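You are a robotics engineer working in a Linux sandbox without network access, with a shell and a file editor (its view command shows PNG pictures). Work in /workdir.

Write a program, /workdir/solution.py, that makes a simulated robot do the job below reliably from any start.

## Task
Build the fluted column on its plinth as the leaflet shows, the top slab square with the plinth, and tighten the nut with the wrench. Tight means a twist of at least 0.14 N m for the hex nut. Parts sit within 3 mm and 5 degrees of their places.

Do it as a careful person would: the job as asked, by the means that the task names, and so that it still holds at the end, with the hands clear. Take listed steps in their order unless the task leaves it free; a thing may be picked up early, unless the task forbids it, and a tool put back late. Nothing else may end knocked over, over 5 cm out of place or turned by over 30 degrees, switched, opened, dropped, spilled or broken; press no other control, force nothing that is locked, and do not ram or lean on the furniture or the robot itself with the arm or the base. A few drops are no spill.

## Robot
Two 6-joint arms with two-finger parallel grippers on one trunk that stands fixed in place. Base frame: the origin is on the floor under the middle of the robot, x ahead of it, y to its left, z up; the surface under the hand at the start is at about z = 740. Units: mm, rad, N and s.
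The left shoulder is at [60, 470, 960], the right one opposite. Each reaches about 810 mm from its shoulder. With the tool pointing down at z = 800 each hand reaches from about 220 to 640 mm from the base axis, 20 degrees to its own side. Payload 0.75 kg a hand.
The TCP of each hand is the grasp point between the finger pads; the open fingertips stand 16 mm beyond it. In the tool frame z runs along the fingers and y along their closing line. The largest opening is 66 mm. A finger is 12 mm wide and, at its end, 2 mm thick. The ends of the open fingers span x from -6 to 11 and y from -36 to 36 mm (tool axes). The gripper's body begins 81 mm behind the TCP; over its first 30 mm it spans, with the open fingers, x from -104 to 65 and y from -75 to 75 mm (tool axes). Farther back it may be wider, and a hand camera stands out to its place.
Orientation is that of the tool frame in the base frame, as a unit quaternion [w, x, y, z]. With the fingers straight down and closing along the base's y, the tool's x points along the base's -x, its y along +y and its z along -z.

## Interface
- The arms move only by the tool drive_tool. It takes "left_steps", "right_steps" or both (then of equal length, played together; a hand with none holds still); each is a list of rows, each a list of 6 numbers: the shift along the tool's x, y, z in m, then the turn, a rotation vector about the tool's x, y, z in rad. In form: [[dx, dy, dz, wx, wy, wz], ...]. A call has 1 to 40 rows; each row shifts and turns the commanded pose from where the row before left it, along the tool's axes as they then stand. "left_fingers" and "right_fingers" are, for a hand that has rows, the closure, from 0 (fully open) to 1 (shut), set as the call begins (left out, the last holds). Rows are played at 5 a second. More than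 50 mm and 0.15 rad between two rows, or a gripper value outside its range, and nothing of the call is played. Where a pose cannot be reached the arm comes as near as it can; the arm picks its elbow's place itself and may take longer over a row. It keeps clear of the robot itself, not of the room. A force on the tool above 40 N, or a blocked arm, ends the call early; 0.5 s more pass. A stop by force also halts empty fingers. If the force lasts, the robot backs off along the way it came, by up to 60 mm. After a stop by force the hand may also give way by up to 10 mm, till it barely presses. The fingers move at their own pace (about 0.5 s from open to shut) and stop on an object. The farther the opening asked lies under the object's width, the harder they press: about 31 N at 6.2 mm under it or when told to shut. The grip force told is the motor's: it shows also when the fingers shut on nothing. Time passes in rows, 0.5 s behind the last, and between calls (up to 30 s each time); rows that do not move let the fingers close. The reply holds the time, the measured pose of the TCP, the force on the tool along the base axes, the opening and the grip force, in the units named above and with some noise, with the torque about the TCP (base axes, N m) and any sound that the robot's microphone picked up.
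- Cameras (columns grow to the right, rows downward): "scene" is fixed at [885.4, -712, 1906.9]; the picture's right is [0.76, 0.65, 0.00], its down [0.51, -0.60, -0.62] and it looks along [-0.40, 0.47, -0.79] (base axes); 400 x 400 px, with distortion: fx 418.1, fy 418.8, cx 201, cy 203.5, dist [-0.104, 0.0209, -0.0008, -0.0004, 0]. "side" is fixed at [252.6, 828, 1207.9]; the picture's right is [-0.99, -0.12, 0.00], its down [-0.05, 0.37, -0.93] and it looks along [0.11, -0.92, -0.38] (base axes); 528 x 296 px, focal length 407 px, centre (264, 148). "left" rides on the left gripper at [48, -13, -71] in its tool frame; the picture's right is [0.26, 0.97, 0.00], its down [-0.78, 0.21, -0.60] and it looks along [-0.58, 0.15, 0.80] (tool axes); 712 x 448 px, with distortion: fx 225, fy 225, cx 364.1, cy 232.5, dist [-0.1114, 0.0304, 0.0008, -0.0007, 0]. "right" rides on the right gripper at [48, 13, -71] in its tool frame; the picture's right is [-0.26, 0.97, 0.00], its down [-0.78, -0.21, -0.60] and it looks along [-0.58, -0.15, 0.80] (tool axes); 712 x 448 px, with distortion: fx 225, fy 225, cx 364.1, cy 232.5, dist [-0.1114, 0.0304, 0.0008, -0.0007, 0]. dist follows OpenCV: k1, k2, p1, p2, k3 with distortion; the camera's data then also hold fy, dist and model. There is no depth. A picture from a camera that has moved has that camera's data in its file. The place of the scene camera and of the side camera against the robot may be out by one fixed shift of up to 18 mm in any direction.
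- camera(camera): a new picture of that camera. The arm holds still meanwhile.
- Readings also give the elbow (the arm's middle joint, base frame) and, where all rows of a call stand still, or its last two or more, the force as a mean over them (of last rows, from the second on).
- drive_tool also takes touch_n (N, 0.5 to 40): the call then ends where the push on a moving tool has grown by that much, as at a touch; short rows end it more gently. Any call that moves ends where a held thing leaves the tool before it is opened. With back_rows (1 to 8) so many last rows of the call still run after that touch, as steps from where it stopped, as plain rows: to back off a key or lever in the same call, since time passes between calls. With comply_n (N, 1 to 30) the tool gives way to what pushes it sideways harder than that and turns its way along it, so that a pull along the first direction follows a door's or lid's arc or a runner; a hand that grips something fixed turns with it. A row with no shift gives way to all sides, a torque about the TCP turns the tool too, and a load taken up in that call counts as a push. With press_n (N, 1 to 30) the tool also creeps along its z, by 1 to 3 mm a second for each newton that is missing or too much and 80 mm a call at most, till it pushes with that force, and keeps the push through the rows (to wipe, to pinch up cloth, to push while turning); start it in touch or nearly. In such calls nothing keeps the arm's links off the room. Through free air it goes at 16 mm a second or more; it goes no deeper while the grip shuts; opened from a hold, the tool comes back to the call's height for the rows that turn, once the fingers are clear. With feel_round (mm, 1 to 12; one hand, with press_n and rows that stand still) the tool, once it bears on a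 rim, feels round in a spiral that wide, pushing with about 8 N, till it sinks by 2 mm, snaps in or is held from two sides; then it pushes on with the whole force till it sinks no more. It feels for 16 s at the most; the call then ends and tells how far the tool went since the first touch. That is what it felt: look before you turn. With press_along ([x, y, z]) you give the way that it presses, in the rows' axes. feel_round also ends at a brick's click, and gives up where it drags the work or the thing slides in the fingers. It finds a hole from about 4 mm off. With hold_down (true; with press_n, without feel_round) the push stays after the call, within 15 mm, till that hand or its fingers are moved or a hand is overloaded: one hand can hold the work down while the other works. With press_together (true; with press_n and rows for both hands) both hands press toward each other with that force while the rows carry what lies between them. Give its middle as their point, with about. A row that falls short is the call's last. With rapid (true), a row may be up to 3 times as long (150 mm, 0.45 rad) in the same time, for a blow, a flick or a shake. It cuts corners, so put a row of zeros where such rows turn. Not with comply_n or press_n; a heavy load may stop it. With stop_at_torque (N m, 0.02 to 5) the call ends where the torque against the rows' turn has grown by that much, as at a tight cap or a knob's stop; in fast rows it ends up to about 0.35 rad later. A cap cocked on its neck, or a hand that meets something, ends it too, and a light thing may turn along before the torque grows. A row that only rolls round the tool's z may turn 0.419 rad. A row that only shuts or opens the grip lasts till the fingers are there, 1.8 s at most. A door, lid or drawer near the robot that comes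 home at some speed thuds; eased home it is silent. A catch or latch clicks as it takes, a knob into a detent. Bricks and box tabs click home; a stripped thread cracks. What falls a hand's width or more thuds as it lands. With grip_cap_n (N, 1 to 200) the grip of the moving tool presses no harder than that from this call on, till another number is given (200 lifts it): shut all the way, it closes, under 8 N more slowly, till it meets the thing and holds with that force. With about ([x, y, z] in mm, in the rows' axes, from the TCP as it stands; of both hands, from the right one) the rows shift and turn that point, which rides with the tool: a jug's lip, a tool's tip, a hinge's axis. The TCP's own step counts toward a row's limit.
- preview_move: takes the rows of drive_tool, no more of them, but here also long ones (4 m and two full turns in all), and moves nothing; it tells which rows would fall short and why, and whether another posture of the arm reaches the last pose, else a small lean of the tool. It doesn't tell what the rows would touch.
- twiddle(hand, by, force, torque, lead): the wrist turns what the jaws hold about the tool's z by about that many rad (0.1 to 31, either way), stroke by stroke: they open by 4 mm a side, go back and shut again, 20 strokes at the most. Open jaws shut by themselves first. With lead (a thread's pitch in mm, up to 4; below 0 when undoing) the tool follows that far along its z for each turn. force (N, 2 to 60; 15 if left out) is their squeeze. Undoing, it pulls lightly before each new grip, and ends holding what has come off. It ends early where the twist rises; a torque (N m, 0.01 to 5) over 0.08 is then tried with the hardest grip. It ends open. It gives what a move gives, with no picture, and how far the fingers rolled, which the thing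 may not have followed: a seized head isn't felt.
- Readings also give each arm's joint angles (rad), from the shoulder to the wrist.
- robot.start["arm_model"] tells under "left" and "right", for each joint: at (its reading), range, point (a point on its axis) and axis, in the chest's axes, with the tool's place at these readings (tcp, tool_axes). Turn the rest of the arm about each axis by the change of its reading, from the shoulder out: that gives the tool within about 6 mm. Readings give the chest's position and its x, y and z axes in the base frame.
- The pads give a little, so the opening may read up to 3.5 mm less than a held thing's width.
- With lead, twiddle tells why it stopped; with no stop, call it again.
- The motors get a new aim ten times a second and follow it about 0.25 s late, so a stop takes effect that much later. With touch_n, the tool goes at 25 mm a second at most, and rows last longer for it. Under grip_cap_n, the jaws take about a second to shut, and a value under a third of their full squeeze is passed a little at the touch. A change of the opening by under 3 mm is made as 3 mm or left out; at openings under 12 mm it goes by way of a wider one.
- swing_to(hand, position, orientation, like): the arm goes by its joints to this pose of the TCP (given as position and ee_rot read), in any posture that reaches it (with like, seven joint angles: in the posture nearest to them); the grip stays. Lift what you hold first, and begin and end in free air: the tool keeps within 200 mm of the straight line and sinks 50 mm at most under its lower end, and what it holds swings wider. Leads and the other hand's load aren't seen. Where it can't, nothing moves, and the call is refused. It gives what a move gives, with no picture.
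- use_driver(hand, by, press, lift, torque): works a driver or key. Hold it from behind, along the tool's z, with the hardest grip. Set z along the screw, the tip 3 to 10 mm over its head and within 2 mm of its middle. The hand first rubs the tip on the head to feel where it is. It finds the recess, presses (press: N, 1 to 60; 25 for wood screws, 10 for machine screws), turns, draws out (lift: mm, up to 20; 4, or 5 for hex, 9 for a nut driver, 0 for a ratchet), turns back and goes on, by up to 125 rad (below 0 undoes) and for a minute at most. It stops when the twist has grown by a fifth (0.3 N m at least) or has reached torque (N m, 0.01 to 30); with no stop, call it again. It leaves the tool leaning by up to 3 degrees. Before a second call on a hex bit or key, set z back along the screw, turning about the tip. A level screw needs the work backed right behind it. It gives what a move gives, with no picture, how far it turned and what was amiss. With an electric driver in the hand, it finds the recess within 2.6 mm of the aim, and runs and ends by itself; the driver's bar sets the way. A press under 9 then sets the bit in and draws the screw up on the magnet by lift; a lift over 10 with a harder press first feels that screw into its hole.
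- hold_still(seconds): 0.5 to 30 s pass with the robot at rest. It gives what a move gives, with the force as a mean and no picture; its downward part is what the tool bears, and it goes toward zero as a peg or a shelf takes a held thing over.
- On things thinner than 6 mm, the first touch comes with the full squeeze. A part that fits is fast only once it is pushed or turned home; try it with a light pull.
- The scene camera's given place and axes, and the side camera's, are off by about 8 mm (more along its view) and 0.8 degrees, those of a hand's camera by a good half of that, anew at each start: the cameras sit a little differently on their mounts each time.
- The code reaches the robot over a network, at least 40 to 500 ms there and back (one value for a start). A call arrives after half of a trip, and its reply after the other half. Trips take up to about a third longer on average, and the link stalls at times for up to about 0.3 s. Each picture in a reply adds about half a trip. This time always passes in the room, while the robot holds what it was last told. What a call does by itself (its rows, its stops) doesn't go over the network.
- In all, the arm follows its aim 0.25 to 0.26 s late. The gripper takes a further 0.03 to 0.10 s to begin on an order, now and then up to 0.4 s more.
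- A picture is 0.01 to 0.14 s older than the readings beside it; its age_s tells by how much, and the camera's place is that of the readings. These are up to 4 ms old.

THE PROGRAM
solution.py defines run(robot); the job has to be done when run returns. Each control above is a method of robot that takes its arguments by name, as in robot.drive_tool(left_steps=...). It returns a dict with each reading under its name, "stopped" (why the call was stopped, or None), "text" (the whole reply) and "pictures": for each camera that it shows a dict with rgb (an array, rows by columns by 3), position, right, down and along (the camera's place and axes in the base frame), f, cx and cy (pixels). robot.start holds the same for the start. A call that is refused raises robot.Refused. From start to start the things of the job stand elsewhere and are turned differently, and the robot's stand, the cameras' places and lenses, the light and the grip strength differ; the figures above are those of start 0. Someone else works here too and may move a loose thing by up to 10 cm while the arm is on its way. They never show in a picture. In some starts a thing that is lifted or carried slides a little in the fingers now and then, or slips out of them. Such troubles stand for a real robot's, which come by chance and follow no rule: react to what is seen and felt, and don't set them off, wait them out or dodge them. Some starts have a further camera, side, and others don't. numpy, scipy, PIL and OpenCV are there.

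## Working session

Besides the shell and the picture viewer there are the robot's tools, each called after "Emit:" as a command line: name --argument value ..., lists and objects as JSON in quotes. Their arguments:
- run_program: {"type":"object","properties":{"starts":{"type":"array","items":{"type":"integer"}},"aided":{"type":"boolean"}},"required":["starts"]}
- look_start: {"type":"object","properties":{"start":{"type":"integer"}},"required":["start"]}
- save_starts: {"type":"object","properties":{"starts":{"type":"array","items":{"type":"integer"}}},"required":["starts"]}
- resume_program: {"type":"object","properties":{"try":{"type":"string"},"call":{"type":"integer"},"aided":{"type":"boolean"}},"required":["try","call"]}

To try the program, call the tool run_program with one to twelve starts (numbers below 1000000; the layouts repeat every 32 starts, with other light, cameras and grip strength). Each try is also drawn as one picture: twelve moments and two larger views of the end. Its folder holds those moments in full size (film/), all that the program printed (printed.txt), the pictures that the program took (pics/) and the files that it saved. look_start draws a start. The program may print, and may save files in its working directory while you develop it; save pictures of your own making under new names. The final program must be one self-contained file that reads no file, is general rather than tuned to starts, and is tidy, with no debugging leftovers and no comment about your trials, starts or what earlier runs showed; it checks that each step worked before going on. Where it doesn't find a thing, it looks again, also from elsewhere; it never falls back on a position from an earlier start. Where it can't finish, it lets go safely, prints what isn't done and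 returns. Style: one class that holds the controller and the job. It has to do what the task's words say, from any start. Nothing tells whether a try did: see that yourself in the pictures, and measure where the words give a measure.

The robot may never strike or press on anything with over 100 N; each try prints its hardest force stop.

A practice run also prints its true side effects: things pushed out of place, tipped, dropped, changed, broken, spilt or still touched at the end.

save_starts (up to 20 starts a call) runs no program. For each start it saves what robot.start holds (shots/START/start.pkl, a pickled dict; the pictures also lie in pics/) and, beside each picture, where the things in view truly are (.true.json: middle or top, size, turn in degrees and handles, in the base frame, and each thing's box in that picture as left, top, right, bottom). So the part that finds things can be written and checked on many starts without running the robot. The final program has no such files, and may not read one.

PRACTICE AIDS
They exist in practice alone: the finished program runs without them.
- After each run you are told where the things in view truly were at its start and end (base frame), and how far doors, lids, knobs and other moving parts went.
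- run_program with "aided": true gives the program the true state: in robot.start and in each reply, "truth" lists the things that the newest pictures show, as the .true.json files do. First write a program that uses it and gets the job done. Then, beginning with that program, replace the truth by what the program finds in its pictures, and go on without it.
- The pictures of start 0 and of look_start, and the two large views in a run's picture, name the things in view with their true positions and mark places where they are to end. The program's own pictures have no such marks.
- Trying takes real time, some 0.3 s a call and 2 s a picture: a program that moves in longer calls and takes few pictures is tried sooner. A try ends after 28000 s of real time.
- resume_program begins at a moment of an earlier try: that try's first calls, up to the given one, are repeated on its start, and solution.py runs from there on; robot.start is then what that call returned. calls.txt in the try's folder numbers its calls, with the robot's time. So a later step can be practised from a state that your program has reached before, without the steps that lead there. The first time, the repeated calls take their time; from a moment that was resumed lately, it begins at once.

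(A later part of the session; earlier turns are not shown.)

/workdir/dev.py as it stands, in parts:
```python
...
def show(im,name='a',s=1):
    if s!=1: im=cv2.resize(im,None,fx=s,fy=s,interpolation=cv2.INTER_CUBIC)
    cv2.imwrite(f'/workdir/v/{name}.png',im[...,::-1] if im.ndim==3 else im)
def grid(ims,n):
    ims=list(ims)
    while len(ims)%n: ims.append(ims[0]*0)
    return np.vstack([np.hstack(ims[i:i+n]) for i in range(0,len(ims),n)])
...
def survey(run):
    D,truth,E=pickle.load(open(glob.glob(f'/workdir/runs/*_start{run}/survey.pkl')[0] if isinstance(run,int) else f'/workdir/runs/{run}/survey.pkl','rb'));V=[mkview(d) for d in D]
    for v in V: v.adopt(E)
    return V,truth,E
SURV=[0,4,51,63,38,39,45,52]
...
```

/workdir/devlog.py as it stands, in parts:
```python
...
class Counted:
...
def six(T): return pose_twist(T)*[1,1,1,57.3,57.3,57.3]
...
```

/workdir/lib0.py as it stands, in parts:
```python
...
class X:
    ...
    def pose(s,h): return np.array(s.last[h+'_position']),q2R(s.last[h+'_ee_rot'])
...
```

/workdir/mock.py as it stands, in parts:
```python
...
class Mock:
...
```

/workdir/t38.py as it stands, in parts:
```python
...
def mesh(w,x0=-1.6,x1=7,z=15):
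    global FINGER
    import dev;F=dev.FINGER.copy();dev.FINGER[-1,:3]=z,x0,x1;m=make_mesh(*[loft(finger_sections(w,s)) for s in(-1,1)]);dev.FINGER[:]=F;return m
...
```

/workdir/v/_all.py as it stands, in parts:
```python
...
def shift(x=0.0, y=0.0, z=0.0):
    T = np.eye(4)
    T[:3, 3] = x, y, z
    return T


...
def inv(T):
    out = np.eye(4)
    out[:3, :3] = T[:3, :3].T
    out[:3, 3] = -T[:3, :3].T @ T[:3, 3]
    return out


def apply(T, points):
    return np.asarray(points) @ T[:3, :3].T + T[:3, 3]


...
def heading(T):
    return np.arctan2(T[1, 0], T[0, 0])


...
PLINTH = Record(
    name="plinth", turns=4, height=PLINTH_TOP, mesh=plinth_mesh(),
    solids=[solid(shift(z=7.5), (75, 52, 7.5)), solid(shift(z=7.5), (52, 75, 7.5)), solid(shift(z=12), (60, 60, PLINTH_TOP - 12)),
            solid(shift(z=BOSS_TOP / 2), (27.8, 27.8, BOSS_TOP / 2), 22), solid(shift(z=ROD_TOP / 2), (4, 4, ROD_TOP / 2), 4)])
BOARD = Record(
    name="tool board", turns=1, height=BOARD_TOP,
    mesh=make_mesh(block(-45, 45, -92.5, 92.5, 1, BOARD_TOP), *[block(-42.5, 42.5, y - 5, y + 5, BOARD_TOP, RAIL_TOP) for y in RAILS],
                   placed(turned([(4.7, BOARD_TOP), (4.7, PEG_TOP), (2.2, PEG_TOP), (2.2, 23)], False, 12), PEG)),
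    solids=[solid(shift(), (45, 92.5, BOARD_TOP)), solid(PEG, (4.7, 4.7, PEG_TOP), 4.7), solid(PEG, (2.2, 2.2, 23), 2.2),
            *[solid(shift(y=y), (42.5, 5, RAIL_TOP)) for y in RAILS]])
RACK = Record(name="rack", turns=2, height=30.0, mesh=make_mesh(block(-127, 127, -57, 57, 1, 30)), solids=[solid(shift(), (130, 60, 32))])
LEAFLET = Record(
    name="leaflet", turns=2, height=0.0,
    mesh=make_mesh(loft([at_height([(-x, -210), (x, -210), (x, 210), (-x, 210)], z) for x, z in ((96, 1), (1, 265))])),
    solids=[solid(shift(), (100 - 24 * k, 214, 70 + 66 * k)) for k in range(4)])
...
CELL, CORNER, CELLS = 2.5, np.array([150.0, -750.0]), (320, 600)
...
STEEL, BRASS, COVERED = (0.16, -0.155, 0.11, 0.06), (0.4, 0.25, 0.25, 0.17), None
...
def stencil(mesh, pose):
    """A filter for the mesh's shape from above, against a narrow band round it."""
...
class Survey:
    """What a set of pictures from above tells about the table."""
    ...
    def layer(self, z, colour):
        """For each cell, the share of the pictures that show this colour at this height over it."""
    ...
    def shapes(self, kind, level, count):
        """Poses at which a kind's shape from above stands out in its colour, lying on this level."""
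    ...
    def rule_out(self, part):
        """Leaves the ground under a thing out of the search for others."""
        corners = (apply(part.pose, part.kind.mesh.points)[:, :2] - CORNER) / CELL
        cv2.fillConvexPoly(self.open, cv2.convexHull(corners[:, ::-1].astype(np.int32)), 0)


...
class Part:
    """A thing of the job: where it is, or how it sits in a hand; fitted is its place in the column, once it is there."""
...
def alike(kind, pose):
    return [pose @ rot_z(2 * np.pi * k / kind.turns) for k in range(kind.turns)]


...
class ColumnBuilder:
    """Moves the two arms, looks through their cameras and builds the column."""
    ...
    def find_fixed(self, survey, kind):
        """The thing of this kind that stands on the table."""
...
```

```bash
cd /workdir; cat src/70_job.py; cat devlog.py
```

```text
    # ------------------------------------------------------------ the steps of the job

    def on_plinth(self, z):
        return self.plinth.pose @ shift(z=z)

    def off_axis(self, pose):
        return np.linalg.norm((pose[:3, 3] - self.plinth.pose[:3, 3])[:2])

    def seat(self, hand, seat, allowed):
        """Lets the load go; it counts as fitted if it is seen within so many mm (across, up) and degrees (tilt, turn)."""
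        part = self.held[hand]
        off = self.let_go(hand, seat)
        if (np.abs([np.hypot(*off[:2]), off[2], *np.degrees([np.hypot(*off[3:5]), off[5]])]) < allowed).all():
            part.fitted, part.pose = seat, seat @ rot_z(off[5])

    def fit_base_ring(self):
        part = self.loose(BASE_RING)[0]
        heights = (32, 32, 7, 3) if self.off_axis(part.pose) < 25 else (205, 32, 110, 7, 3)
        carry = self.bring(part, [([seat @ shift(z=z) for z in heights], 0)
                                  for seat in alike(BASE_RING, self.on_plinth(PLINTH_TOP))])
        seat = carry.way[-1] @ shift(z=-3)
        self.guide(carry.hand, [seat @ shift(z=8)], [0.5, 0.5, 1.0, 0.7, 0.7, 5])
        drop = max(STEP_TOP - PLINTH_TOP + 0.3 - self.fingertip_level(carry.hand), 1)
        self.guide(carry.hand, [seat @ shift(z=drop)], [0.6, 0.6, 1.2, 1.5, 1.5, 5], speed=2, tries=3, touching=True)
        self.seat(carry.hand, seat, [2.2, 1.7, 1.6, 180])

    def fingertip_level(self, hand):
        """The height of the fingertips' lower corner in the load's own axes."""
        return apply(inv(self.held[hand].in_hand), TIP + [[TIP_HALF, 0, 0], [-TIP_HALF, 0, 0]])[:, 2].min()

    def slot(self, k):
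        return self.plinth.pose @ rot_z(k * np.pi / 4) @ shift(SLOT_RADIUS, 0, STEP_TOP)

    def fit_stave(self):
        """Stands the next stave in a slot: of all pairings of staves with slots, a pair that is easy now."""
        staves = self.loose(STAVE)
        slots = [slot for slot in map(self.slot, range(8))
                 if all(gap(part.fitted, slot)[0] > 8 for part in self.parts if part.fitted is not None)]
        astray = [part for part in staves if self.off_axis(part.pose) < 65]
        if astray:
            staves, slots = astray[:1], [min(slots, key=lambda slot: gap(slot, astray[0].pose)[0])]
        ways = [[([slot @ shift(22, 0, 34)] * 2 + [slot @ shift(-0.8, 0, 22), slot @ shift(-0.7, 0, drop)], extra)
                 for drop, extra in ((3, 0), (10, 1))] for slot in slots]
        puts = [self.puts(staves[0], way, ignoring=staves) for way in ways]
        ideal = np.array([carry_costs(self.takes(part, ignoring=staves), puts) for part in staves])
        puts = [self.puts(Part(STAVE, None), way) for way in ways]
        present = np.array([carry_costs(self.takes(part), puts) for part in staves])
        i, j = min(zip(*linear_sum_assignment(ideal + 0.3 * present)), key=lambda pair: present[pair] - 0.5 * ideal[pair])
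        carry = self.bring(staves[i], ways[j])
        hand, way = carry.hand, carry.way
        self.guide(hand, [way[2] @ shift(6)], [2, 1.0, 1.5, 0.6, 0.8, 2], tries=3)
        self.guide(hand, [way[2]], [0.7, 0.7, 1.4, 0.4, 0.5, 1.2], speed=3, tries=6, touching=True)
        self.guide(hand, [way[3]], [1.5, 0.8, 1.8, 0.5, 0.6, 1.5], speed=3, tries=4, touching=True)
        self.seat(hand, slots[j], [2.8, 3.0, 1.3, 4])

    def fit_top_ring(self, kind, seat_height):
        """Slips a ring over the tenons like a lid, the side away from the fingers first, and lets it slide home."""
        part = self.loose(kind)[0]
        steep = min(deg(12), np.arcsin((TENON_TOP - seat_height - 2) / kind.outer))
        hooking = [shift(-3, 0, z) @ rot_y(-steep) for z in (32, 4 + kind.outer * np.sin(steep), 2)]
        tops = alike(kind, self.on_plinth(TENON_TOP) @ rot_z(DRAG))[::max(kind.turns // 8, 1)]
        carry = self.bring(part, [([top @ step for step in hooking + [shift(z=1.5)]], 0) for top in tops])
        hand, top = carry.hand, carry.way[-1] @ shift(z=-1.5)
        depth = min(self.fingertip_level(hand) - 0.3, 4)
        closing = [shift(-1.5, 0, 0) @ rot_y(-steep), shift(0.6, 0, -2.2) @ rot_y(-0.55 * steep),
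                   shift(0.6, 0, -2 - depth) @ rot_y(-deg(3))]
        self.guide(hand, [top @ shift(z=5) @ hooking[2]], [1.0, 0.5, 1.2, 0.7, 1, 2], speed=3)
        self.guide(hand, [top @ hooking[2]], [1.0, 0.4, 1.2, 0.7, 1, 2], speed=2, tries=4, touching=True)
        self.guide(hand, [top @ step for step in closing], [1.2, 1.2, 0.9, 1.5, 1.5, 3], speed=1.2, tries=2, touching=True)
        self.seat(hand, top @ shift(z=seat_height - TENON_TOP), [3.5, 4, 3, 3.5 if kind is SLAB else 180])

    def thread_on(self, hand, top, depth):
        """Lowers the load's hole over the rod's tip by so much; top is its pose on the tip."""
        for attempt in range(5):
            aside = shift(*self.rng.normal(0, 0.4 * min(attempt, 2), 2))
            self.guide(hand, [top @ aside @ shift(z=2.5)], [0.4, 0.4, 0.9, 0.8, 0.8, 2], speed=4)
            self.guide(hand, [top @ aside @ shift(z=-depth)], [1, 1, 1, 1, 1, 2], speed=1.5, tries=0, touching=True)
            self.gauge(hand)
            if (inv(top) @ self.load_pose(hand))[2, 3] < -depth / 2:
                return
            self.guide(hand, [top @ shift(z=6)], [2, 2, 2, 2, 2, 3], speed=3, tries=0)
            self.gauge(hand)
        raise Trouble(f"the {self.held[hand].kind.name} does not go onto the rod")

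    def fit_strap(self):
        part, seats = self.loose(STRAP)[0], alike(STRAP, self.on_plinth(SLAB_TOP) @ rot_z(np.pi / 2 + DRAG))
        heights = (26, 26, 8, 1) if self.off_axis(part.pose) < 8 else (32, 23, 8, 1)
        carry = self.bring(part, [([seat @ shift(z=z) for z in heights], 0) for seat in seats])
        seat = carry.way[-1] @ shift(z=-1)
        self.thread_on(carry.hand, seat @ shift(z=ROD_TOP - SLAB_TOP), 5.5)
        self.guide(carry.hand, [seat @ shift(z=1.5)], [1.5, 1.5, 1.2, 1.5, 1.5, 0.8], speed=2.5, tries=4, touching=True)
        self.seat(carry.hand, seat, [3.5, 6, 4, 3])

    def start_nut(self):
        """Sets the nut on the rod's thread and gives it its first turn."""
        part, tops = self.loose(NUT)[0], [self.on_plinth(ROD_TOP) @ rot_z(yaw) for yaw in deg(np.arange(0, 360, 15))]
        ways = [([top @ shift(z=20), top @ shift(z=7)] + [top @ shift(z=-4) @ rot_z(-a) for a in deg(np.arange(0, sweep + 1, 30))], extra)
                for top in tops for sweep, extra in ((120, 0), (60, 1.5))]
        carry = self.bring(part, ways)
        hand, sweep = carry.hand, deg(30) * (len(carry.way) - 3)
        self.thread_on(hand, carry.way[2] @ shift(z=4), 4.7)
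        seat = carry.way[2] @ shift(z=-0.7)
        self.swivel(hand, self.local @ seat, inv(part.in_hand), 0, -sweep, PITCH * sweep / (2 * np.pi))
        self.seat(hand, seat @ rot_z(-sweep), [2.5, 3.0, 8, 180])

    def spot_nut(self, nut, view):
        """Finds the nut's height and turn on the rod; returns how far (rad) it is turned from where it was thought."""
        self.local = self.sight(view)
        view.move(inv(self.local))
        fit = best_fit(NUT.mesh, [nut.pose @ rot_z(a) for a in deg([0, 20, -20])], [view], [0.7, 0.7, 1.5, 0.03, 0.03, 0.2],
                       self.blockers([nut]))
        if fit.score < 0.3:
            raise Trouble("the nut is not to be seen on the rod")
        off = wrap(heading(inv(nut.pose) @ fit.pose), np.pi / 3)
        nut.pose = self.on_plinth(fit.pose[2, 3] - self.plinth.pose[2, 3]) @ rot_z(heading(inv(self.plinth.pose) @ nut.pose) + off)
        nut.fitted = nut.pose
        return off

    def plan_strokes(self, nut):
        """The hand and grasp, the nut's pose at the start of a stroke, and the widest sweep that is easy."""
        solids, best = self.standing([nut], sunk=4), None
        for sweep, hand, pose in itertools.product(deg([180, 120, 60]), SIDE, alike(NUT, nut.pose)):
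            station = Station(hand, NUT, [pose @ rot_z(-a) for a in np.linspace(sweep + 0.05, -0.15, 9)], solids, 8, self.whim(NUT))
            for k in np.argsort(station.bound):
                rest = NUT.grasps[k].cost + 10 / sweep
                if station.bound[k] + rest < (best.cost if best else np.inf) and np.isfinite(station.cost(k)):
                    best = Record(cost=station.bound[k] + rest, hand=hand, grasp=NUT.grasps[k], start=pose, sweep=sweep)
        if not best:
            raise Trouble("no hand can turn the nut")
        return best

    def spin(self, hand, axis, hold, start, stop):
        """Grips the nut lightly, turns it from one angle toward the other and lets go; returns the angle reached."""
        T = axis @ rot_z(start) @ hold
        self.slide(hand, T, speed=3, rest=1, learn=False)
        self.settle(hand, T, shift(*TIP), [1.5, 1.2, 1.1, 2, 2, 3], tries=2, learn=False)
        self.fingers(hand, 0, rest=2, grip_cap_n=LIGHT_GRIP)
        try:
            self.swivel(hand, axis, hold, start, stop, PITCH * (start - stop) / (2 * np.pi))
        except Trouble:
            stop = (start + stop) / 2 + heading(rot_z(-(start + stop) / 2) @ inv(axis) @ self.tool(hand) @ inv(hold))
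        self.fingers(hand, NUT_CLEAR, grip_cap_n=200)
        return stop

    def run_nut_down(self, nut):
        """Spins the nut down to the strap.  The last strokes are odd twelfths of a turn, so its flats show if it stays behind."""
        plan, twelfth = self.plan_strokes(nut), deg(30)
        hand, tool = plan.hand, plan.grasp.tool
        nut.pose = plan.start
        self.park(OTHER[hand])
        self.fingers(hand, NUT_CLEAR)
        self.travel(hand, inverse(hand, nut.pose @ shift(z=16) @ tool))
        self.slide(hand, nut.pose @ shift(z=4) @ tool, rest=2)
        self.spot_nut(nut, self.picture(hand))
        heights, stalls = [], 0
        while stalls < 2:
            heights.append(nut.pose[2, 3] - self.plinth.pose[2, 3] - STRAP_TOP)
            left = np.median(heights[-3:])
            if len(heights) > 100 or (len(heights) > 16 and left > 1.5 and np.median(heights[-16:-13]) - left < 0.8):
                raise Trouble("the nut does not run down")
            level = shift(z=nut.pose[2, 3] - plan.start[2, 3]) @ plan.start
            start = wrap(heading(inv(level) @ nut.pose) + twelfth / 2, 2 * twelfth) - twelfth / 2
            count = max(round((start + plan.sweep) / twelfth - 0.3), 1)
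            if left < 0.6 + plan.sweep / 4:
                count = 3 if count >= 3 and not stalls else 1
            stop = self.spin(hand, self.local @ level, shift(z=-np.clip(left - 1.2, -0.4, 2)) @ tool, start, start - count * twelfth)
            level = level @ shift(z=PITCH * (stop - start) / (2 * np.pi))
            anew = wrap(stop + twelfth / 2, 2 * twelfth) - twelfth / 2
            self.swivel(hand, self.local @ level @ shift(z=2.5), tool, stop, anew, -1.0, deg(7.8), rest=2)
            self.trail[hand] = [shift(z=25) @ self.tool(hand)]
            nut.pose = level @ rot_z(anew)
            behind = self.spot_nut(nut, self.picture(hand))
            stalls = stalls + 1 if abs(behind) > deg(11) and left < 1.5 else 0
        self.withdraw(hand)
        self.snug, self.turned = True, 0.0

    def twist_felt(self, hand):
        """The clockwise twist (N m) on the load, from the last joint's torque and from how far that joint trails."""
        axis, trailing = self.tool(hand)[:3, 2], SIDE[hand] * (self.read_joints(hand) - self.command[hand])[5]
        return ((ROLL_STIFFNESS * trailing - axis @ self.reply[hand + "_wrist_torque"]) / 2 - ROLL_FRICTION) / abs(axis[2])

    def pull_spanner(self, hand, axis, start, stop):
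        """Turns the spanner in small steps from one angle toward the other, until the nut is tight; returns the angle reached."""
        tool, twists, step = inv(self.held[hand].in_hand), [0.0], deg(5)
        while start - step > stop - 0.01 and not self.tight:
            self.swivel(hand, self.local @ axis, tool, start, start - step, step=step / 2.5, rest=2)
            start -= step
            if self.off_axis(self.load_pose(hand)) < 4.0 or self.twist_felt(hand) > 0.1:
                self.turned += step
            twists.append(self.twist_felt(hand))
            self.tight = min(twists[-2:]) > (TIGHT if self.turned > TIGHT_TURN else 1.7 * TIGHT)
        return start

    def tighten(self, nut):
        """Sets the spanner on the nut's flats and turns it, stroke by stroke, until the twist is felt."""
        part, beside, flats = self.loose(SPANNER)[0], shift(-22, 0, 6), deg(31.5)
        jaws = [(nut.pose @ shift(z=1.0) @ rot_z(flats + k * deg(15)), k % 4 / 4) for k in range(24)]
        carry = self.bring(part, [([jaw @ shift(z=20) @ beside, jaw @ beside]
                                   + [jaw @ rot_z(-a) @ shift(x) for a in np.linspace(0, sweep, 4) for x in (-20, 0)], lost + narrow)
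                                  for jaw, lost in jaws for sweep, narrow in ((deg(105), 0), (deg(75), 1.5))])
        hand, first = carry.hand, carry.way[3]
        last, angle = heading(inv(first) @ carry.way[-1]), 0.0
        for stroke in range(8):
            start = -((heading(inv(nut.pose) @ first) - flats + 0.01) % deg(60)) + 0.01
            if abs(start - angle) > 0.02:
                self.swivel(hand, self.local @ first, beside @ inv(part.in_hand), angle, start, rest=2)
                self.gauge(hand)
            self.guide(hand, [first @ rot_z(start) @ shift(-16)], [1.5, 0.5, 0.7, 1, 0.7, 0.8], speed=2.5, tries=7)
            self.guide(hand, [first @ rot_z(start)], [1.2, 1.2, 1.2, 1, 1, 1], speed=2, tries=1, touching=True)
            try:
                self.pull_spanner(hand, first, start, last)
            finally:
                angle = heading(inv(first) @ self.load_pose(hand)) + deg(4.7)
                jaw, tool = self.local @ first @ rot_z(angle), inv(part.in_hand)
                nut.pose = nut.fitted = first @ rot_z(angle - deg(30)) @ shift(z=-1.0)
                self.withdraw(hand, jaw @ tool, jaw @ shift(-20) @ tool, jaw @ beside @ tool, speed=3)
            if self.tight:
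                self.withdraw(hand, shift(z=20) @ self.tool(hand))
                return self.unload(hand)
        raise Trouble("the nut does not come tight")

import pickle,time,traceback
np.set_printoptions(precision=2,suppress=True,linewidth=170)
class Counted:
    def __init__(s,robot,n=0): s._r=robot;s.n=n;s.start=robot.start;s.Refused=robot.Refused;s.truth=robot.start.get('truth');s.t=robot.start.get('t',0)
    def __getattr__(s,k):
        f=getattr(s._r,k)
        def g(**a):
            s.n+=1;o=f(**a);s.t=o.get('t',s.t)
            if o.get('stopped') or any('out of reach' in k or 'fall short' in k for k in o): print('   !! call',s.n,k,o.get('stopped'),[k_+': '+str(o[k_])[:150] for k_ in o if 'reach' in k_ or 'short' in k_])
            for k_ in o:
                if 'sound' in k_ or 'heard' in k_: print('   ~~ call',s.n,k_,o[k_])
            if 'truth' in o: s.truth=o['truth']
            return o
        return g
def pack(views): return [{k:x for k,x in v.__dict__.items() if k not in('tones','clear')} for v in views]

import glob
KIND={'fluted stave':STAVE,'base ring':BASE_RING,'thin neck ring':NECK_RING,'flared ring':FLARED_RING,'square top slab':SLAB,'steel strap':STRAP,'hex nut':NUT,'spanner':SPANNER,'column plinth':PLINTH}
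LEAF={0:(607,-260,-7),4:(740,-200,0),38:(700,-275,1),45:(660,-85,5),52:(620,-270,3),63:(700,-140,-3)}
def truth_pose(t):
    k=KIND[t['name']];T=shift(*t['centre'][:2],t['foot_top_z'][0])@rot_z(deg(t['yaw']))
    if k is PLINTH: T=T@rot_z(np.pi/2)
    if k is SPANNER: T=T@shift(76.5,2,1)@rot_z(deg(13.8))
    if k is STAVE and t['tilt']>45: T=shift(*t['centre'])@rot_z(deg(t['yaw']))@rot_y(-np.pi/2)@shift(z=-81)
    return T
def fixtures_for(P,leaf=None):
    x,y,a=leaf or (P[0,3]+200,P[1,3]-220,0)
    return [Part(BOARD,P@shift(-155,22.5)),Part(RACK,P@shift(-32,240)),Part(LEAFLET,shift(x,y,P[2,3])@rot_z(deg(a))@shift(97))]
def bare_for(b):
    P=b.plinth.pose;b.bare=np.array([(x,y) for x in np.arange(230,760,45) for y in np.arange(-600,601,45)],float)
    d=b.bare-P[:2,3];b.bare_margin=np.min([d[:,0]+240,440-d[:,0],590-abs(d[:,1])],0)
def mkview_(d):
    v=View.__new__(View);v.__dict__.update(d);return v
def cached_init(b,robot):
    """calibration and parts from an earlier survey of the same start"""
    me=[t['centre'] for t in robot.start['truth']]
    for n in LEAF:
        D,truth,E=pickle.load(open(glob.glob(f'/workdir/runs/00[89]_start{n}/survey.pkl')[0],'rb'))
        if me[0] in [t['centre'] for t in truth] and me[1] in [t['centre'] for t in truth]: break
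    else: raise RuntimeError('no survey')
    V=[mkview_(d) for d in D]
    for v in V: v.adopt(E)
    for hand in SIDE:
        q, rise = b.joints(hand), np.clip(1090 - b.tool(hand)[2, 3], 10, 150) / 520
        b.track(hand, list(np.linspace(q, q + np.array([0, -1.4, 0.9, 0, 0.2, 0]) * rise, 8)[1:]), learn=False)
    b.errors=E
    for t in sorted(truth,key=lambda t:t['name']!='column plinth'):
        k=KIND[t['name']];T=truth_pose(t)
        if k is PLINTH: G=np.eye(4)
        if k is not PLINTH: T=G@T;T[2,3]-=0.7
        f=fit_pose(k.mesh,T,V,[4,4,1.5 if k is PLINTH else .5,.001,.001,.1],(6,3,2) if k is PLINTH else (3,2))
        p=Part(k,f.pose);b.parts.append(p)
        if k is PLINTH: G=f.pose@inv(T);b.plinth=p;p.fitted=p.pose;print('plinth',f.pose[:3,3],np.degrees(heading(f.pose)))
    b.G=G;b.fixtures=fixtures_for(b.plinth.pose,LEAF[n]);b.start_no=n;bare_for(b)
KINDS={k.name:k for k in [*KIND.values(),BOARD,RACK,LEAFLET]};KINDS['unseen']=UNSEEN;UNSEEN.name='unseen'
class _P(pickle.Pickler):
    def persistent_id(s,o): return o.name if isinstance(o,Record) and any(o is k for k in KINDS.values()) else None
class _U(pickle.Unpickler):
    def persistent_load(s,n): return KINDS[n]
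    def find_class(s,m,n): return globals()[n] if n in('Part','View') else super().find_class(m,n)
def _mk(cls,d):
    o=cls.__new__(cls);o.__dict__.update(d);return o
def save(b,name=None,**extra):
    d={k:v for k,v in b.__dict__.items() if k not in('robot','reply','parts','held','plinth','views')}
    d['_parts']=[dict(p.__dict__) for p in b.parts];d['_held']={h:b.parts.index(p) if p else None for h,p in b.held.items()}
    d['_reply']={k:v for k,v in b.reply.items() if k!='pictures'};d['_n']=b.robot.n;d['_extra']=extra
    _P(open(name or 'ck_%d.pkl'%b.robot.n,'wb')).dump(d)
def load(robot,path):
    d=_U(open(path,'rb')).load();r=Counted(robot,d.pop('_n')) if robot else None;b=ColumnBuilder.__new__(ColumnBuilder);b.robot=r
    b.parts=[_mk(Part,p) for p in d.pop('_parts')];b.held={h:None if i is None else b.parts[i] for h,i in d.pop('_held').items()}
    b.plinth=[p for p in b.parts if p.kind is PLINTH][0];b.reply=d.pop('_reply');b.extra=d.pop('_extra');b.__dict__.update(d);return b
def six(T): return pose_twist(T)*[1,1,1,57.3,57.3,57.3]
def spy(name,after=None,before=None):
    f=getattr(ColumnBuilder,name)
    def g(b,*a,**k):
        pre=before(b,*a,**k) if before else None
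        o=f(b,*a,**k)
        if after:
            m=after(b,o,pre,*a,**k)
            if m is not None: print('%4d %5.0fs %-7s'%(b.robot.n,b.robot.t,name),m,flush=True)
        return o
    setattr(ColumnBuilder,name,g)
SHOTS=[]
def _shot(b,o,pre,*a,**k):
    SHOTS.append(dict(n=b.robot.n,view={k:x for k,x in o.__dict__.items() if k not in('tones','clear','rgb')},errors=b.errors,truth=b.robot.truth,
                      parts=[(p.kind.name,p.pose,p.in_hand,[h for h in SIDE if b.held[h] is p],p.fitted) for p in b.parts]))
    pickle.dump(SHOTS,open('shots.pkl','wb'))
def true_near(b,part):
    c=apply(inv(b.G)@part.pose,part.kind.mesh.middle);L=[t for t in b.robot.truth or [] if KIND.get(t['name']) is part.kind]
    if not L: return ''
    t=min(L,key=lambda t:np.linalg.norm(t['centre']-c));return 'TRUE c%s yaw %s tilt %s'%(np.array(t['centre'])-c,t['yaw'],t['tilt'])
TRACK=[]
def _pl_before(b,hand,commands,rest=0,**k): return b.read_joints(hand),b.command[hand].copy(),b.robot.t
def _pl_after(b,o,pre,hand,commands,rest=0,**k):
    TRACK.append(dict(n=b.robot.n,hand=hand,q0=pre[0],c0=pre[1],t0=pre[2],t=b.robot.t,commands=np.array(commands),rest=rest,q=b.read_joints(hand),ok=o,opt=k,aim=b.__dict__.get('_aim'),held=b.held[hand] and b.held[hand].kind.name,F=b.reply[hand+'_contact_force'],M=b.reply[hand+'_wrist_torque'],w=b.width(hand)));b._aim=None
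def _tr_before(b,hand,path,*a,**k): b._aim=path[-1]-b.errors[hand][:6]
def dump_track(): pickle.dump(TRACK,open('track.pkl','wb'))
def to_file():
    import builtins
    f=open('log.txt','w');globals()['print']=lambda *a,**k:builtins.print(*a,file=f,flush=True)
def spies():
    to_file()
    spy('picture',_shot);spy('play',_pl_after,_pl_before);spy('track',None,_tr_before)
    spy('take',lambda b,o,pre,p,c,**k:'%s %s w%.1f lean %.0f cost %.1f width %.1f at %s'%(p.kind.name,c.hand,c.grasp.width,np.degrees(c.grasp.lean),c.cost,b.width(c.hand),p.pose[:3,3].round()))
    spy('check',lambda b,o,pre,p,*a,**k:'%s score %.2f n%d moved %s'%(p.kind.name,o.score,o.count,six(inv(pre)@o.pose).round(1)),lambda b,p,*a,**k:p.pose)
    spy('gauge',lambda b,o,pre,h,*a,**k:'score %.2f n%d doubt %s moved %s local %s'%(o.score,o.count,o.doubt[:3].round(1),six(inv(pre)@o.pose).round(1),(apply(b.local,b.tool(h)[:3,3])-b.tool(h)[:3,3]).round(1)),lambda b,h,*a,**k:b.held[h].in_hand)
    spy('guide',lambda b,o,pre,h,P,*a,**k:'z%.1f calls %d off %s F%s'%(P[-1][2,3]-b.plinth.pose[2,3],b.robot.n-pre,(-o*[1,1,1,57.3,57.3,57.3]).round(1),np.round(b.reply[h+'_contact_force'])),lambda b,*a,**k:b.robot.n)
    spy('spot_nut',lambda b,o,pre,p,v:'z%.2f behind %.0f %s'%(p.pose[2,3]-b.plinth.pose[2,3]-STRAP_TOP,np.degrees(o),tr(b,NUT)))
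    spy('twist_felt',lambda b,o,pre,h:'%.2f turned %.0f off %s w%.1f'%(o,np.degrees(b.turned),six(inv(b.on_plinth(STRAP_TOP))@b.load_pose(h)).round(1),b.width(h)))
    spy('plan_strokes',lambda b,o,pre,p:'%s lean %.0f sweep %.0f cost %.1f'%(o.hand,np.degrees(o.grasp.lean),np.degrees(o.sweep),o.cost))
    spy('let_go',lambda b,o,pre,h,P:'off %s %s'%((o*[1,1,1,57.3,57.3,57.3]).round(1),true_rel(b,pre)),lambda b,h,P:b.held[h])
def true_rel(b,part):
    c=apply(inv(b.G)@part.pose,part.kind.mesh.middle);L=[t for t in b.robot.truth or [] if KIND.get(t['name']) is part.kind]
    if not L: return ''
    t=min(L,key=lambda t:np.linalg.norm(t['centre']-c));P=apply(inv(b.G),b.plinth.pose[:3,3]);d=np.array(t['centre'])-P.round()
    return 'TRUE %s r%.1f az%.0f yaw %s tilt %s'%(d,np.hypot(*d[:2]),np.degrees(np.arctan2(d[1],d[0])),t['yaw'],t['tilt'])

def tr(b,kind):
    L=[t for t in b.robot.truth or [] if KIND.get(t['name']) is kind]
    if not L: return 'unseen'
    t=L[0];P=apply(inv(b.G),b.plinth.pose[:3,3]).round();return 'T%s y%s t%s'%(np.array(t['centre'])-P,t['yaw'],t['tilt'])
def fm(b,h,A):
    F=np.array(b.reply.get(h+'_mean force',b.reply[h+'_contact_force']),float);M=np.array(b.reply[h+'_wrist_torque'],float);r=(b.tool(h)[:3,3]-A[:3,3])/1000
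    return 'F%s tz%.2f w%.1f g%.1f'%(F.round(0),(M+np.cross(r,F))[2],b.width(h),b.reply[h+'_finger_force'])
```

```bash
cd /workdir; cat t51.py; cat dev.py; cat mock.py; cat t17.py; cat build.py wd.py; cat x12.py | head -60; ls runs; ls shots/0 shots/0/*
```

```text
exec(open('mock.py').read().split('_fit=fit_pose')[0])
def stock(n,verbose=False):
    V,truth,E=survey(n);t0=time.process_time();S=Survey(V);b=ColumnBuilder(Counted(Mock([])));notes=[]
    b.note=lambda k,fits:notes.append((k,fits))
    b.find_workplace(S);b.find_parts(S)
    T=[t for t in truth if t['name']=='column plinth'][0];G=b.G=b.plinth.pose@inv(truth_pose(T));print('== start',n,'cpu %.0f'%(time.process_time()-t0),'missing',[k.name for k in KIND.values() if b.missing(k)],'plinth',b.plinth.pose[:3,3],'%.1f'%np.degrees(heading(b.plinth.pose)))
    for p in b.fixtures: print('  ',p.kind.name,six(inv(b.plinth.pose)@p.pose).round(1)[[0,1,2,5]],[round(f.score,2) for k,F in notes if k is p.kind for f in F])
    for p in b.parts[1:]:
        c=apply(inv(G)@p.pose,p.kind.mesh.middle);L=[t for t in truth if KIND.get(t['name']) is p.kind]
        sc=[sorted([round(float(f.score),2) for f in F])[::-1] for k,F in notes if any(f.pose is p.pose for f in F)]
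        if not L: print('   %-11s'%p.kind.name,'no truth',c,sc);continue
        t=min(L,key=lambda t:np.linalg.norm(t['centre']-c));d=c-t['centre'];dy=np.degrees(wrap(heading(inv(G@truth_pose(t))@p.pose),2*np.pi/p.kind.turns)) if p.kind.turns<16 else 0;tl=np.degrees(np.arccos(np.clip(p.pose[2,2],-1,1)))
        bad=np.linalg.norm(d)>3 or abs(dy)>5 or abs(tl-t['tilt'])>2.5
        if bad or verbose: print('  %s%-11s'%('!' if bad else ' ',p.kind.name),d.round(1),'yaw %.0f tilt %.0f/%d'%(dy,tl,t['tilt']),sc)
    used=[p.pose for p in b.parts];rej={}
    for k,F in notes:
        f=max(F,key=lambda f:f.score)
        if k in(BOARD,RACK,LEAFLET): continue
        if not any(np.linalg.norm(apply(p.pose,k.mesh.middle)-apply(f.pose,k.mesh.middle))<8 for p in b.parts if p.kind is k): rej.setdefault(k.name,[]).append(round(float(f.score),2))
    print('   rejected',rej);return b,V,S
if __name__=='__main__':
    for n in sys.argv[1:]: stock(int(n),os.environ.get('V'))
import os
os.environ['OPENBLAS_NUM_THREADS']='1'
import glob,pickle,sys,time,json
import build;open('/workdir/v/_all.py','w').write(build.source());exec(compile(build.source(),'/workdir/v/_all.py','exec'))
np.set_printoptions(precision=2,suppress=True,linewidth=170)
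def show(im,name='a',s=1):
    if s!=1: im=cv2.resize(im,None,fx=s,fy=s,interpolation=cv2.INTER_CUBIC)
    cv2.imwrite(f'/workdir/v/{name}.png',im[...,::-1] if im.ndim==3 else im)
def grid(ims,n):
    ims=list(ims)
    while len(ims)%n: ims.append(ims[0]*0)
    return np.vstack([np.hstack(ims[i:i+n]) for i in range(0,len(ims),n)])
def mkview(d):
    v=View.__new__(View);v.__dict__.update(d);return v
def views6():
    D,E=pickle.load(open("/workdir/views6.pkl","rb"));[d.pop("tones",0) for d in D];return [mkview(dict(d,eye=d['pose'][:3,3],tools={d['hand']:d['tool'],OTHER[d['hand']]:shift(0,0,3000)},widths={h:66 for h in SIDE})) for d in D],E

def overlay(v,items,s=3,centre=None,r=None):
    """items: list of (mesh,pose)"""
    im=cv2.resize(v.rgb,None,fx=s,fy=s,interpolation=cv2.INTER_CUBIC)
    for m,T in items:
        e=visible_edges(v,m,T,2.5)
        for u in v.project(apply(T,e.points)): cv2.circle(im,tuple(((u+.5)*s-.5).round().astype(int)),1,(0,0,255),-1)
    if centre is None: return im
    u=np.clip(v.project(np.array(centre,float)),r,[712-r,448-r]).astype(int)
    return im[(u[1]-r)*s:(u[1]+r)*s,(u[0]-r)*s:(u[0]+r)*s]
def fit_shape(make,P,views,fixed=(),reaches=(6,4,3,2,2),blockers=()):
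    """make(**P)->(mesh,pose); fits the dict P"""
    P=dict(P);keys=[k for k in P if k not in fixed];P0=dict(P)
    for reach in reaches:
        m,T=make(**P);var=[make(**dict(P,**{k:P[k]+0.05})) for k in keys];A=[];pl=[];we=[]
        for v in views:
            e=visible_edges(v,m,T,3,blockers)
            if not len(e.points): continue
            pt=lambda m,T:v.project(apply(T,m.points[m.edges[e.edge,0]]*(1-e.share[:,None])+m.points[m.edges[e.edge,1]]*e.share[:,None]))
            A.append(np.array([((pt(*x)-e.pixels)*e.across).sum(1)/0.05 for x in var]).T);a,b=edge_candidates(v,e,reach);pl.append(a);we.append(b)
        A=np.vstack(A);pl=np.vstack(pl);we=np.vstack(we);st=np.zeros(len(keys));d0=np.array([P[k]-P0[k] for k in keys])
        for w in np.geomspace(reach*.55,0.7,7):
            mi,c,sc=nearest_edges(pl,we,A@st,w);Wt=A.T*c/(2*w*w+1);N=Wt@A+np.eye(len(keys))/4;st+=np.linalg.solve(N,Wt@mi-(d0+st)/4)
        for k,x in zip(keys,st): P[k]+=x
    sd=np.sqrt(np.diag(np.linalg.inv(N)))
    print('score %.2f'%sc.mean(),' '.join('%s=%.2f(%.1f)'%(k,P[k],s) for k,s in zip(keys,sd)));return P
def survey(run):
    D,truth,E=pickle.load(open(glob.glob(f'/workdir/runs/*_start{run}/survey.pkl')[0] if isinstance(run,int) else f'/workdir/runs/{run}/survey.pkl','rb'));V=[mkview(d) for d in D]
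    for v in V: v.adopt(E)
    return V,truth,E
SURV=[0,4,51,63,38,39,45,52]
def shots(run):
    S=pickle.load(open(f'/workdir/runs/{run}/shots.pkl','rb'));out=[]
    F=sorted([f for f in glob.glob(f'/workdir/runs/{run}/pics/*.png') if not os.path.basename(f).startswith('000') and ('left' in f or 'right' in f)],key=lambda f:int(os.path.basename(f).split('_')[0]))
    for s,f in zip(S,F[len(F)-len(S):]):
        f=[f]
        v=mkview(dict(s['view'],rgb=np.ascontiguousarray(cv2.imread(f[0])[...,::-1])));v.adopt(s['errors']);v.n=s['n'];v.truth=s['truth'];v.errors=s['errors']
        K={k.name:k for k in (STAVE,BASE_RING,NECK_RING,FLARED_RING,SLAB,STRAP,NUT,SPANNER,PLINTH)}
        v.items=[(K[n],v.tools[h[0]]@ih if h else P,h,ih) for n,P,ih,h,ft in s['parts']];out.append(v)
    return out
def ov(v,s=1.5,**k): 
    im=overlay(v,[(kd.mesh,P) for kd,P,h,ih in v.items],s,**k);cv2.putText(im,'%d %s'%(v.n,v.hand),(5,20),0,.7,(255,255,0),2);return im
def plot(x,y,c,xr,yr,title,gx=.25,gy=.25,W=560,H=330):
    im=np.full((H,W,3),255,np.uint8);X=lambda v:int((v-xr[0])/(xr[1]-xr[0])*W);Y=lambda v:int(H-(v-yr[0])/(yr[1]-yr[0])*H)
    for g in np.arange(-40,41): cv2.line(im,(0,Y(g*gy)),(W,Y(g*gy)),(0,0,0) if g==0 else (220,220,220),1);cv2.line(im,(X(g*gx),0),(X(g*gx),H),(0,0,0) if g==0 else (220,220,220),1)
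    for a,b,k in zip(x,y,c): cv2.circle(im,(X(np.clip(a,*xr)),Y(np.clip(b,*yr))),2,k,-1)
    cv2.putText(im,title,(5,20),0,.6,(0,0,0),1);return im
from dev import *
exec(open('devlog.py').read())
class Mock:
    class Refused(Exception): pass
    def __init__(s,truth):
        s.T={h:forward(h,posture(h,*PARK)) for h in SIDE};s.w={h:66. for h in SIDE};s.t=0;s.next_width=10;s.start=s.reply();s.start['truth']=truth;s.pics=0
    def reply(s):
        o={'t':s.t,'stopped':None}
        for h in SIDE:
            q=inverse(h,s.T[h]);assert not np.isnan(q).any(),'unreachable'
            o[h+'_joint angles']=np.insert(q,2,0).tolist();o[h+'_position']=s.T[h][:3,3].copy();o[h+'_ee_rot']=np.roll(Rotation.from_matrix(s.T[h][:3,:3]).as_quat(),1);o[h+'_width']=s.w[h];o[h+'_contact_force']=[0,0,0];o[h+'_wrist_torque']=[0,0,0];o[h+'_finger_force']=0
        return o
    def drive_tool(s,**a):
        for h in SIDE:
            rows=a.get(h+'_steps',[]);assert len(rows)<=40
            for r in rows:
                assert np.linalg.norm(r[:3])<=.05 and np.linalg.norm(r[3:])<=.15,r
                s.T[h]=s.T[h]@twist_pose(np.array(r)*[1e3,1e3,1e3,1,1,1]);s.t+=.2
            if h+'_fingers' in a: s.w[h]=max(66*(1-a[h+'_fingers']),s.next_width)
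        s.t+=.8;return s.reply()
    def preview_move(s,**a): s.t+=.3;return {'every row is in reach':1,'t':s.t}
    def swing_to(s,hand,position,orientation,like):
        s.T[hand]=forward(hand,np.delete(like,2));s.t+=1;return s.reply()
    def hold_still(s,seconds): s.t+=seconds;return s.reply()
    def camera(s,camera):
        s.t+=.3;s.pics+=1;return {'t':s.t,'pictures':{camera:dict(rgb=np.zeros((448,712,3),np.uint8),f=225,cx=364,cy=232,dist=[-.11,.03,0,0,0])}}
def layout(n):
    L={}
    for f in glob.glob(f'shots/{n}/pics/*.true.json'):
        for t in json.load(open(f))['things']: L[t['name'],tuple(t['centre'])]=t
    return list(L.values())
def mock_builder(n):
    m=Mock(layout(n));b=ColumnBuilder(Counted(m));b.G=np.eye(4);b.rest_error=lambda h,q,r:np.zeros(6)
    for t in m.start['truth']:
        if t['name'] not in KIND: continue
        p=Part(KIND[t['name']],truth_pose(t));b.parts.append(p)
        if p.kind is PLINTH: b.plinth=p;p.fitted=p.pose
    b.fixtures=fixtures_for(b.plinth.pose,LEAF.get(n) or LEAF.get(n+32))
    bare_for(b);tk=b.take
    def take(p,c,**k): m.next_width=c.grasp.width;b.log.append('%s%s%+.0f(%.1f)'%(('*' if c.staged else '')+c.hand[0],'' if p.kind is not STAVE else 'B' if c.grasp.width>20 else 'A',np.degrees(c.grasp.lean),c.cost));tk(p,c,**k)
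    b.take=take;b.log=[];return b,m
_fit=fit_pose
def fit_pose(mesh,pose,views,*a,**k): return Record(pose=pose,score=.7,count=100,doubt=np.full(6,.1))
def best_fit(mesh,poses,*a,**k): return fit_pose(mesh,poses[0],[])
def why(s,k):
    balls = hand_balls(s.hand, s.kind.grasps[k].width + 2 * s.play);balls[:, 3] += np.minimum(0.06 * (TIP[2] - balls[:, 2]), 8)
    P,r=body_points(s.hand,s.Q[k],balls);C=np.array([distance_to(x,P)-r for x in s.solids]);i,w,j=np.unravel_index(C.argmin(),C.shape)
    return 'bound %.1f room %.1f step %d ball %s solid %s %s'%(s.bound[k],C.min(),w,balls[j] if j<len(balls) else 'arm%d'%(j-len(balls)),s.solids[i].pose[:3,3].round(),s.solids[i].half)
exec(open('mock.py').read())
for k in('fit_pose','best_fit'): setattr(sys.modules['dev'],k,globals()[k])
for n in map(int,sys.argv[1:]):
    b,m=mock_builder(n);t0=time.process_time()
    def attempt(f,*a):
        try: f(*a)
        except Trouble as e: b.log.append('[%s]'%e)
    attempt(b.fit_base_ring)
    if os.environ.get('STAVES'):
        for k in range(len(b.loose(STAVE))): attempt(b.fit_stave)
    for k,p in enumerate([p for p in b.parts if p.kind is STAVE]): p.pose=p.fitted=b.slot(k)
    b.log.append('|')
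    for k,z in ((NECK_RING,COLLAR_TOP),(FLARED_RING,COLLAR_TOP+10),(SLAB,COLLAR_TOP+26)): attempt(b.fit_top_ring,k,z)
    attempt(b.fit_strap);attempt(b.start_nut)
    nut=[p for p in b.parts if p.kind is NUT][0];nut.pose=nut.fitted=b.on_plinth(STRAP_TOP)@rot_z(n*.7)
    def strokes():
        p=b.plan_strokes(nut);b.log.append('sweep %.0f lean %.0f'%(np.degrees(p.sweep),np.degrees(p.grasp.lean)))
    attempt(strokes);b.twist_felt=lambda h:b.turned/deg(300);ps=b.pull_spanner
    def pull(h,A,s,e): b.log.append('pull %.0f..%.0f'%(np.degrees(s),np.degrees(e)));return ps(h,A,s,e)
    b.pull_spanner=pull;attempt(b.tighten,nut)
    print(n,b.plinth.pose[:2,3],' '.join(b.log),'calls',b.robot.n,'t %.0f cpu %.0f'%(m.t,time.process_time()-t0),flush=True)
import glob,sys
def source(): return ''.join(open(f).read() for f in sorted(glob.glob('/workdir/src/[1-9]*.py')))
if __name__=='__main__':
    # build.py final | build.py devmain.py [limit]
    if sys.argv[1]=='final': s=source()
    else: s='WD_LIMIT=%s\n'%(sys.argv[2] if len(sys.argv)>2 else 1500)+"import os\nos.environ['OPENBLAS_NUM_THREADS']='1'\n"+open('wd.py').read()+source()+open('devlog.py').read()+open(sys.argv[1]).read()
    compile(s,'solution.py','exec');open('solution.py','w').write(s);print(len(s.splitlines()),'lines')
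import threading as _th, os as _os, sys as _sys, time as _tm, faulthandler as _fh
def _watch(limit=WD_LIMIT):
    _tm.sleep(limit); print('WATCHDOG', flush=True); _fh.dump_traceback(_sys.__stderr__); _os._exit(3)
_th.Thread(target=_watch, daemon=True).start()

def staves_true(b):
    P=apply(inv(b.G),b.plinth.pose[:3,3]).round()
    return [(round(float(np.hypot(*(t['centre']-P)[:2])),1),t['tilt']) for t in b.robot.truth or [] if t['name']=='fluted stave']
def spanner_test(b,nut):
    part=b.loose(SPANNER)[0];ways=[]
    for P,(sweep,extra) in itertools.product(alike(NUT,nut.pose@rot_z(deg(30))@shift(z=1.0)),((90,0),(60,1),(30,4))):
        ways.append(([P@shift(-25,0,25),P@shift(-25,0,4),P@shift(-20)]+[P@rot_z(-a) for a in deg(np.arange(0,sweep+1,30))],extra))
    c=b.bring(part,ways);h=c.hand;P=c.way[3];sweep=30*(len(c.way)-4);print('sweep',sweep,tr(b,SPANNER),tr(b,NUT));save(b)
    b.guide(h,[P@shift(-20)],[1.5,.6,.7,1,.7,1]);b.gauge(h)
    b.guide(h,[P@shift(-15)],[1.5,.6,.7,1,.7,1],speed=2,tries=6)
    b.guide(h,[P],[1.2,1.2,1.2,1,1,1],speed=2,tries=1,touching=True);b.gauge(h);print('in',six(inv(P)@b.load_pose(h)).round(1),tr(b,SPANNER),tr(b,NUT),fm(b,h,P));save(b,P=P,h=h,sweep=sweep)
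    A=b.local@P;tool=inv(part.in_hand);last=[];a=0
    for a in np.arange(0,sweep-1,3):
        b.swivel(h,A,tool,-deg(a),-deg(a+3),step=deg(1),rest=3);m=fm(b,h,P);b.picture(h)
        print(b.robot.n,'turn',a+3,six(inv(A)@b.tool(h)@part.in_hand).round(1),'S',tr(b,SPANNER),'N',tr(b,NUT),'P',tr(b,PLINTH),m)
        T=[t for t in b.robot.truth if t['name']=='hex nut'];last.append(T[0]['yaw'] if T else None)
        if len(last)>6 and last[-1]==last[-6] and T: break
    save(b);y=last[-1];back=0
    for k in range(7):
        if k*3>=a: break
        b.swivel(h,A,tool,-deg(a+3-3*k),-deg(a-3*k),step=deg(1),rest=3);m=fm(b,h,P);b.picture(h)
        print(b.robot.n,'back',a-3*k,six(inv(A)@b.tool(h)@part.in_hand).round(1),'S',tr(b,SPANNER),'N',tr(b,NUT),'P',tr(b,PLINTH),m)
        T=[t for t in b.robot.truth if t['name']=='hex nut']
        if T and T[0]['yaw']!=y: break
    b.gauge(h);S=b.load_pose(h);b.withdraw(h,*[b.local@S@x@inv(part.in_hand) for x in(shift(-22),shift(-25,0,25))],speed=3);b.picture(h);print('out',tr(b,NUT),tr(b,PLINTH))
    b.unload(h)
def run(robot):
    b=load(robot,'/workdir/runs/012_start52/ck_438.pkl');spies()
    b.aim={h:forward(h,b.command[h]) for h in SIDE};b.adrift={h:True for h in SIDE}
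    try:
        nut=[p for p in b.parts if p.kind is NUT][0];b.run_nut_down(nut);save(b);spanner_test(b,nut)
    except Exception: traceback.print_exc(file=_sys.stdout)
    dump_track();print('cpu',time.process_time())
003_start8
004_start0
005_start0
005_start13
005_start32
006_start0
007_start0
008_start0
008_start4
009_start38
009_start39
009_start43
009_start45
009_start49
009_start51
009_start52
009_start63
010_start0
010_start45
010_start52
011_start0
011_start38
011_start4
011_start45
011_start52
011_start63
012_start52
013_start52
shots/0/start.pkl

shots/0:
pics
start.pkl

shots/0/pics:
000_left.json
000_left.png
000_left.true.json
000_right.json
000_right.png
000_right.true.json
000_scene.json
000_scene.png
000_scene.true.json
000_side.json
000_side.png
000_side.true.json
```

```bash
cd /workdir; cat t52.py; cat > t53.py <<'EOF'
exec(open('mock.py').read().split('_fit=fit_pose')[0])
ims=[]
for n in SURV:
    V,truth,E=survey(n);S=Survey(V);b=ColumnBuilder(Counted(Mock([])))
    pl=b.find_fixed(S,PLINTH);b.table=pl.pose[2,3];S.rule_out(pl)
    L=S.layer(b.table,COVERED);im=np.dstack([L*255]*3).astype(np.uint8);im[S.inland<=0]=(40,0,60)
    for kind,col in((LEAFLET,(255,0,0)),(RACK,(0,255,0)),(BOARD,(0,128,255))):
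        P=S.shapes(kind,b.table,3)
        for T in P[:1]:
            c=(apply(T,kind.mesh.points)[:,:2]-CORNER)/CELL;cv2.polylines(im,[cv2.convexHull(c[:,::-1].astype(np.int32))],True,col,1)
        lay=L*S.open
        print(n,kind.name,[(six(inv(min(alike(PLINTH,pl.pose),key=lambda p:abs(heading(p))))@T).round()[[0,1,5]].tolist(),round(float(cv2.filter2D(lay,-1,stencil(kind.mesh,shift(*-T[:2,3])@T),borderType=0)[tuple(((T[:2,3]-CORNER)/CELL).astype(int))]),2)) for T in P])
        if P: S.rule_out(Part(kind,P[0])) if kind is LEAFLET else 0
    cv2.putText(im,str(n),(5,20),0,.7,(255,255,0),2);ims.append(im)
show(grid(ims,2))
EOF
python3 t53.py
```

```text
exec(open('t51.py').read().split("if __name__")[0])
ims=[]
for n in (0,4,39):
    V,truth,E=survey(n);S=Survey(V);b=ColumnBuilder(Counted(Mock([])));b.find_workplace(S)
    L=S.shapes(LEAFLET,b.table,1)[0];R=S.shapes(RACK,b.table,1)[0];print(six(L),six(inv(b.plinth.pose)@R));S.rule_out(Part(LEAFLET,L))
    for lv in (15,0):
        for p in S.shapes(SPANNER,b.table+lv,3):
            W=S.nearest(apply(p,SPANNER.mesh.middle),9);f=b.fit_resting(SPANNER,b.twins(SPANNER,p),W,[]);print(n,lv,six(inv(b.plinth.pose)@p).round(),'%.2f'%f.score,six(inv(b.plinth.pose)@f.pose).round(1),f.count)
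    ims+=[overlay(V[k],[(LEAFLET.mesh,L),(RACK.mesh,R)],1) for k in (8,18)]
show(grid(ims,2))
0 leaflet [([283.0, -261.0, 172.0], 0.82)]
0 rack [([-31.0, 241.0, -0.0], 0.86), ([-29.0, 241.0, -0.0], 0.86), ([-158.0, 22.0, 96.0], 0.62)]
0 tool board [([-155.0, 37.0, -0.0], 0.87), ([4.0, 256.0, 90.0], 0.64), ([4.0, 223.0, 90.0], 0.64)]
4 leaflet [([278.0, -137.0, 0.0], 0.81)]
4 rack [([-28.0, 242.0, 0.0], 0.91), ([-153.0, 26.0, 84.0], 0.61), ([-153.0, 29.0, 84.0], 0.61)]
4 tool board [([-155.0, 24.0, 0.0], 0.86), ([-61.0, 254.0, 90.0], 0.65), ([7.0, 254.0, 90.0], 0.65)]
51 leaflet [([285.0, -229.0, 176.0], 0.78), ([-102.0, 124.0, 164.0], 0.43)]
51 rack [([-28.0, 241.0, -0.0], 0.88), ([-155.0, 40.0, 84.0], 0.62), ([-152.0, 40.0, 84.0], 0.62)]
51 tool board [([-155.0, 37.0, -0.0], 0.87), ([4.0, 256.0, 90.0], 0.65), ([-63.0, 257.0, 90.0], 0.65)]
63 leaflet [([318.0, -191.0, 175.0], 0.78), ([-104.0, 125.0, 163.0], 0.44)]
63 rack [([-30.0, 242.0, -1.0], 0.84), ([-28.0, 242.0, -1.0], 0.84), ([-157.0, 28.0, 95.0], 0.61)]
63 tool board [([-155.0, 23.0, -1.0], 0.87), ([5.0, 257.0, 89.0], 0.65), ([-63.0, 257.0, 89.0], 0.65)]
38 leaflet [([277.0, -262.0, -0.0], 0.78), ([-101.0, 118.0, 164.0], 0.43)]
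38 rack [([-28.0, 241.0, -0.0], 0.86), ([-158.0, 8.0, 84.0], 0.62), ([-158.0, 13.0, 84.0], 0.62)]
38 tool board [([-153.0, 38.0, -0.0], 0.87), ([-61.0, 256.0, 90.0], 0.65), ([4.0, 256.0, 90.0], 0.64)]
39 leaflet [([311.0, -145.0, 4.0], 0.91)]
39 rack [([-30.0, 241.0, -0.0], 0.89), ([-158.0, 26.0, 84.0], 0.6), ([-158.0, 31.0, 96.0], 0.6)]
39 tool board [([-156.0, 36.0, -0.0], 0.86), ([-62.0, 253.0, 90.0], 0.65), ([-62.0, 226.0, 90.0], 0.64)]
45 leaflet [([290.0, -109.0, 4.0], 0.85)]
45 rack [([-31.0, 239.0, 0.0], 0.86), ([-29.0, 239.0, 0.0], 0.86), ([-158.0, 36.0, 84.0], 0.63)]
45 tool board [([-155.0, 24.0, 0.0], 0.86), ([-61.0, 254.0, 90.0], 0.65), ([1.0, 255.0, 90.0], 0.65)]
52 leaflet [([253.0, -156.0, 4.0], 0.83)]
52 rack [([-25.0, 236.0, 0.0], 0.89), ([-30.0, 236.0, 0.0], 0.89), ([-28.0, 236.0, 0.0], 0.89)]
52 tool board [([-154.0, 23.0, 0.0], 0.87), ([2.0, 222.0, 90.0], 0.64), ([-61.0, 251.0, 90.0], 0.63)]
```

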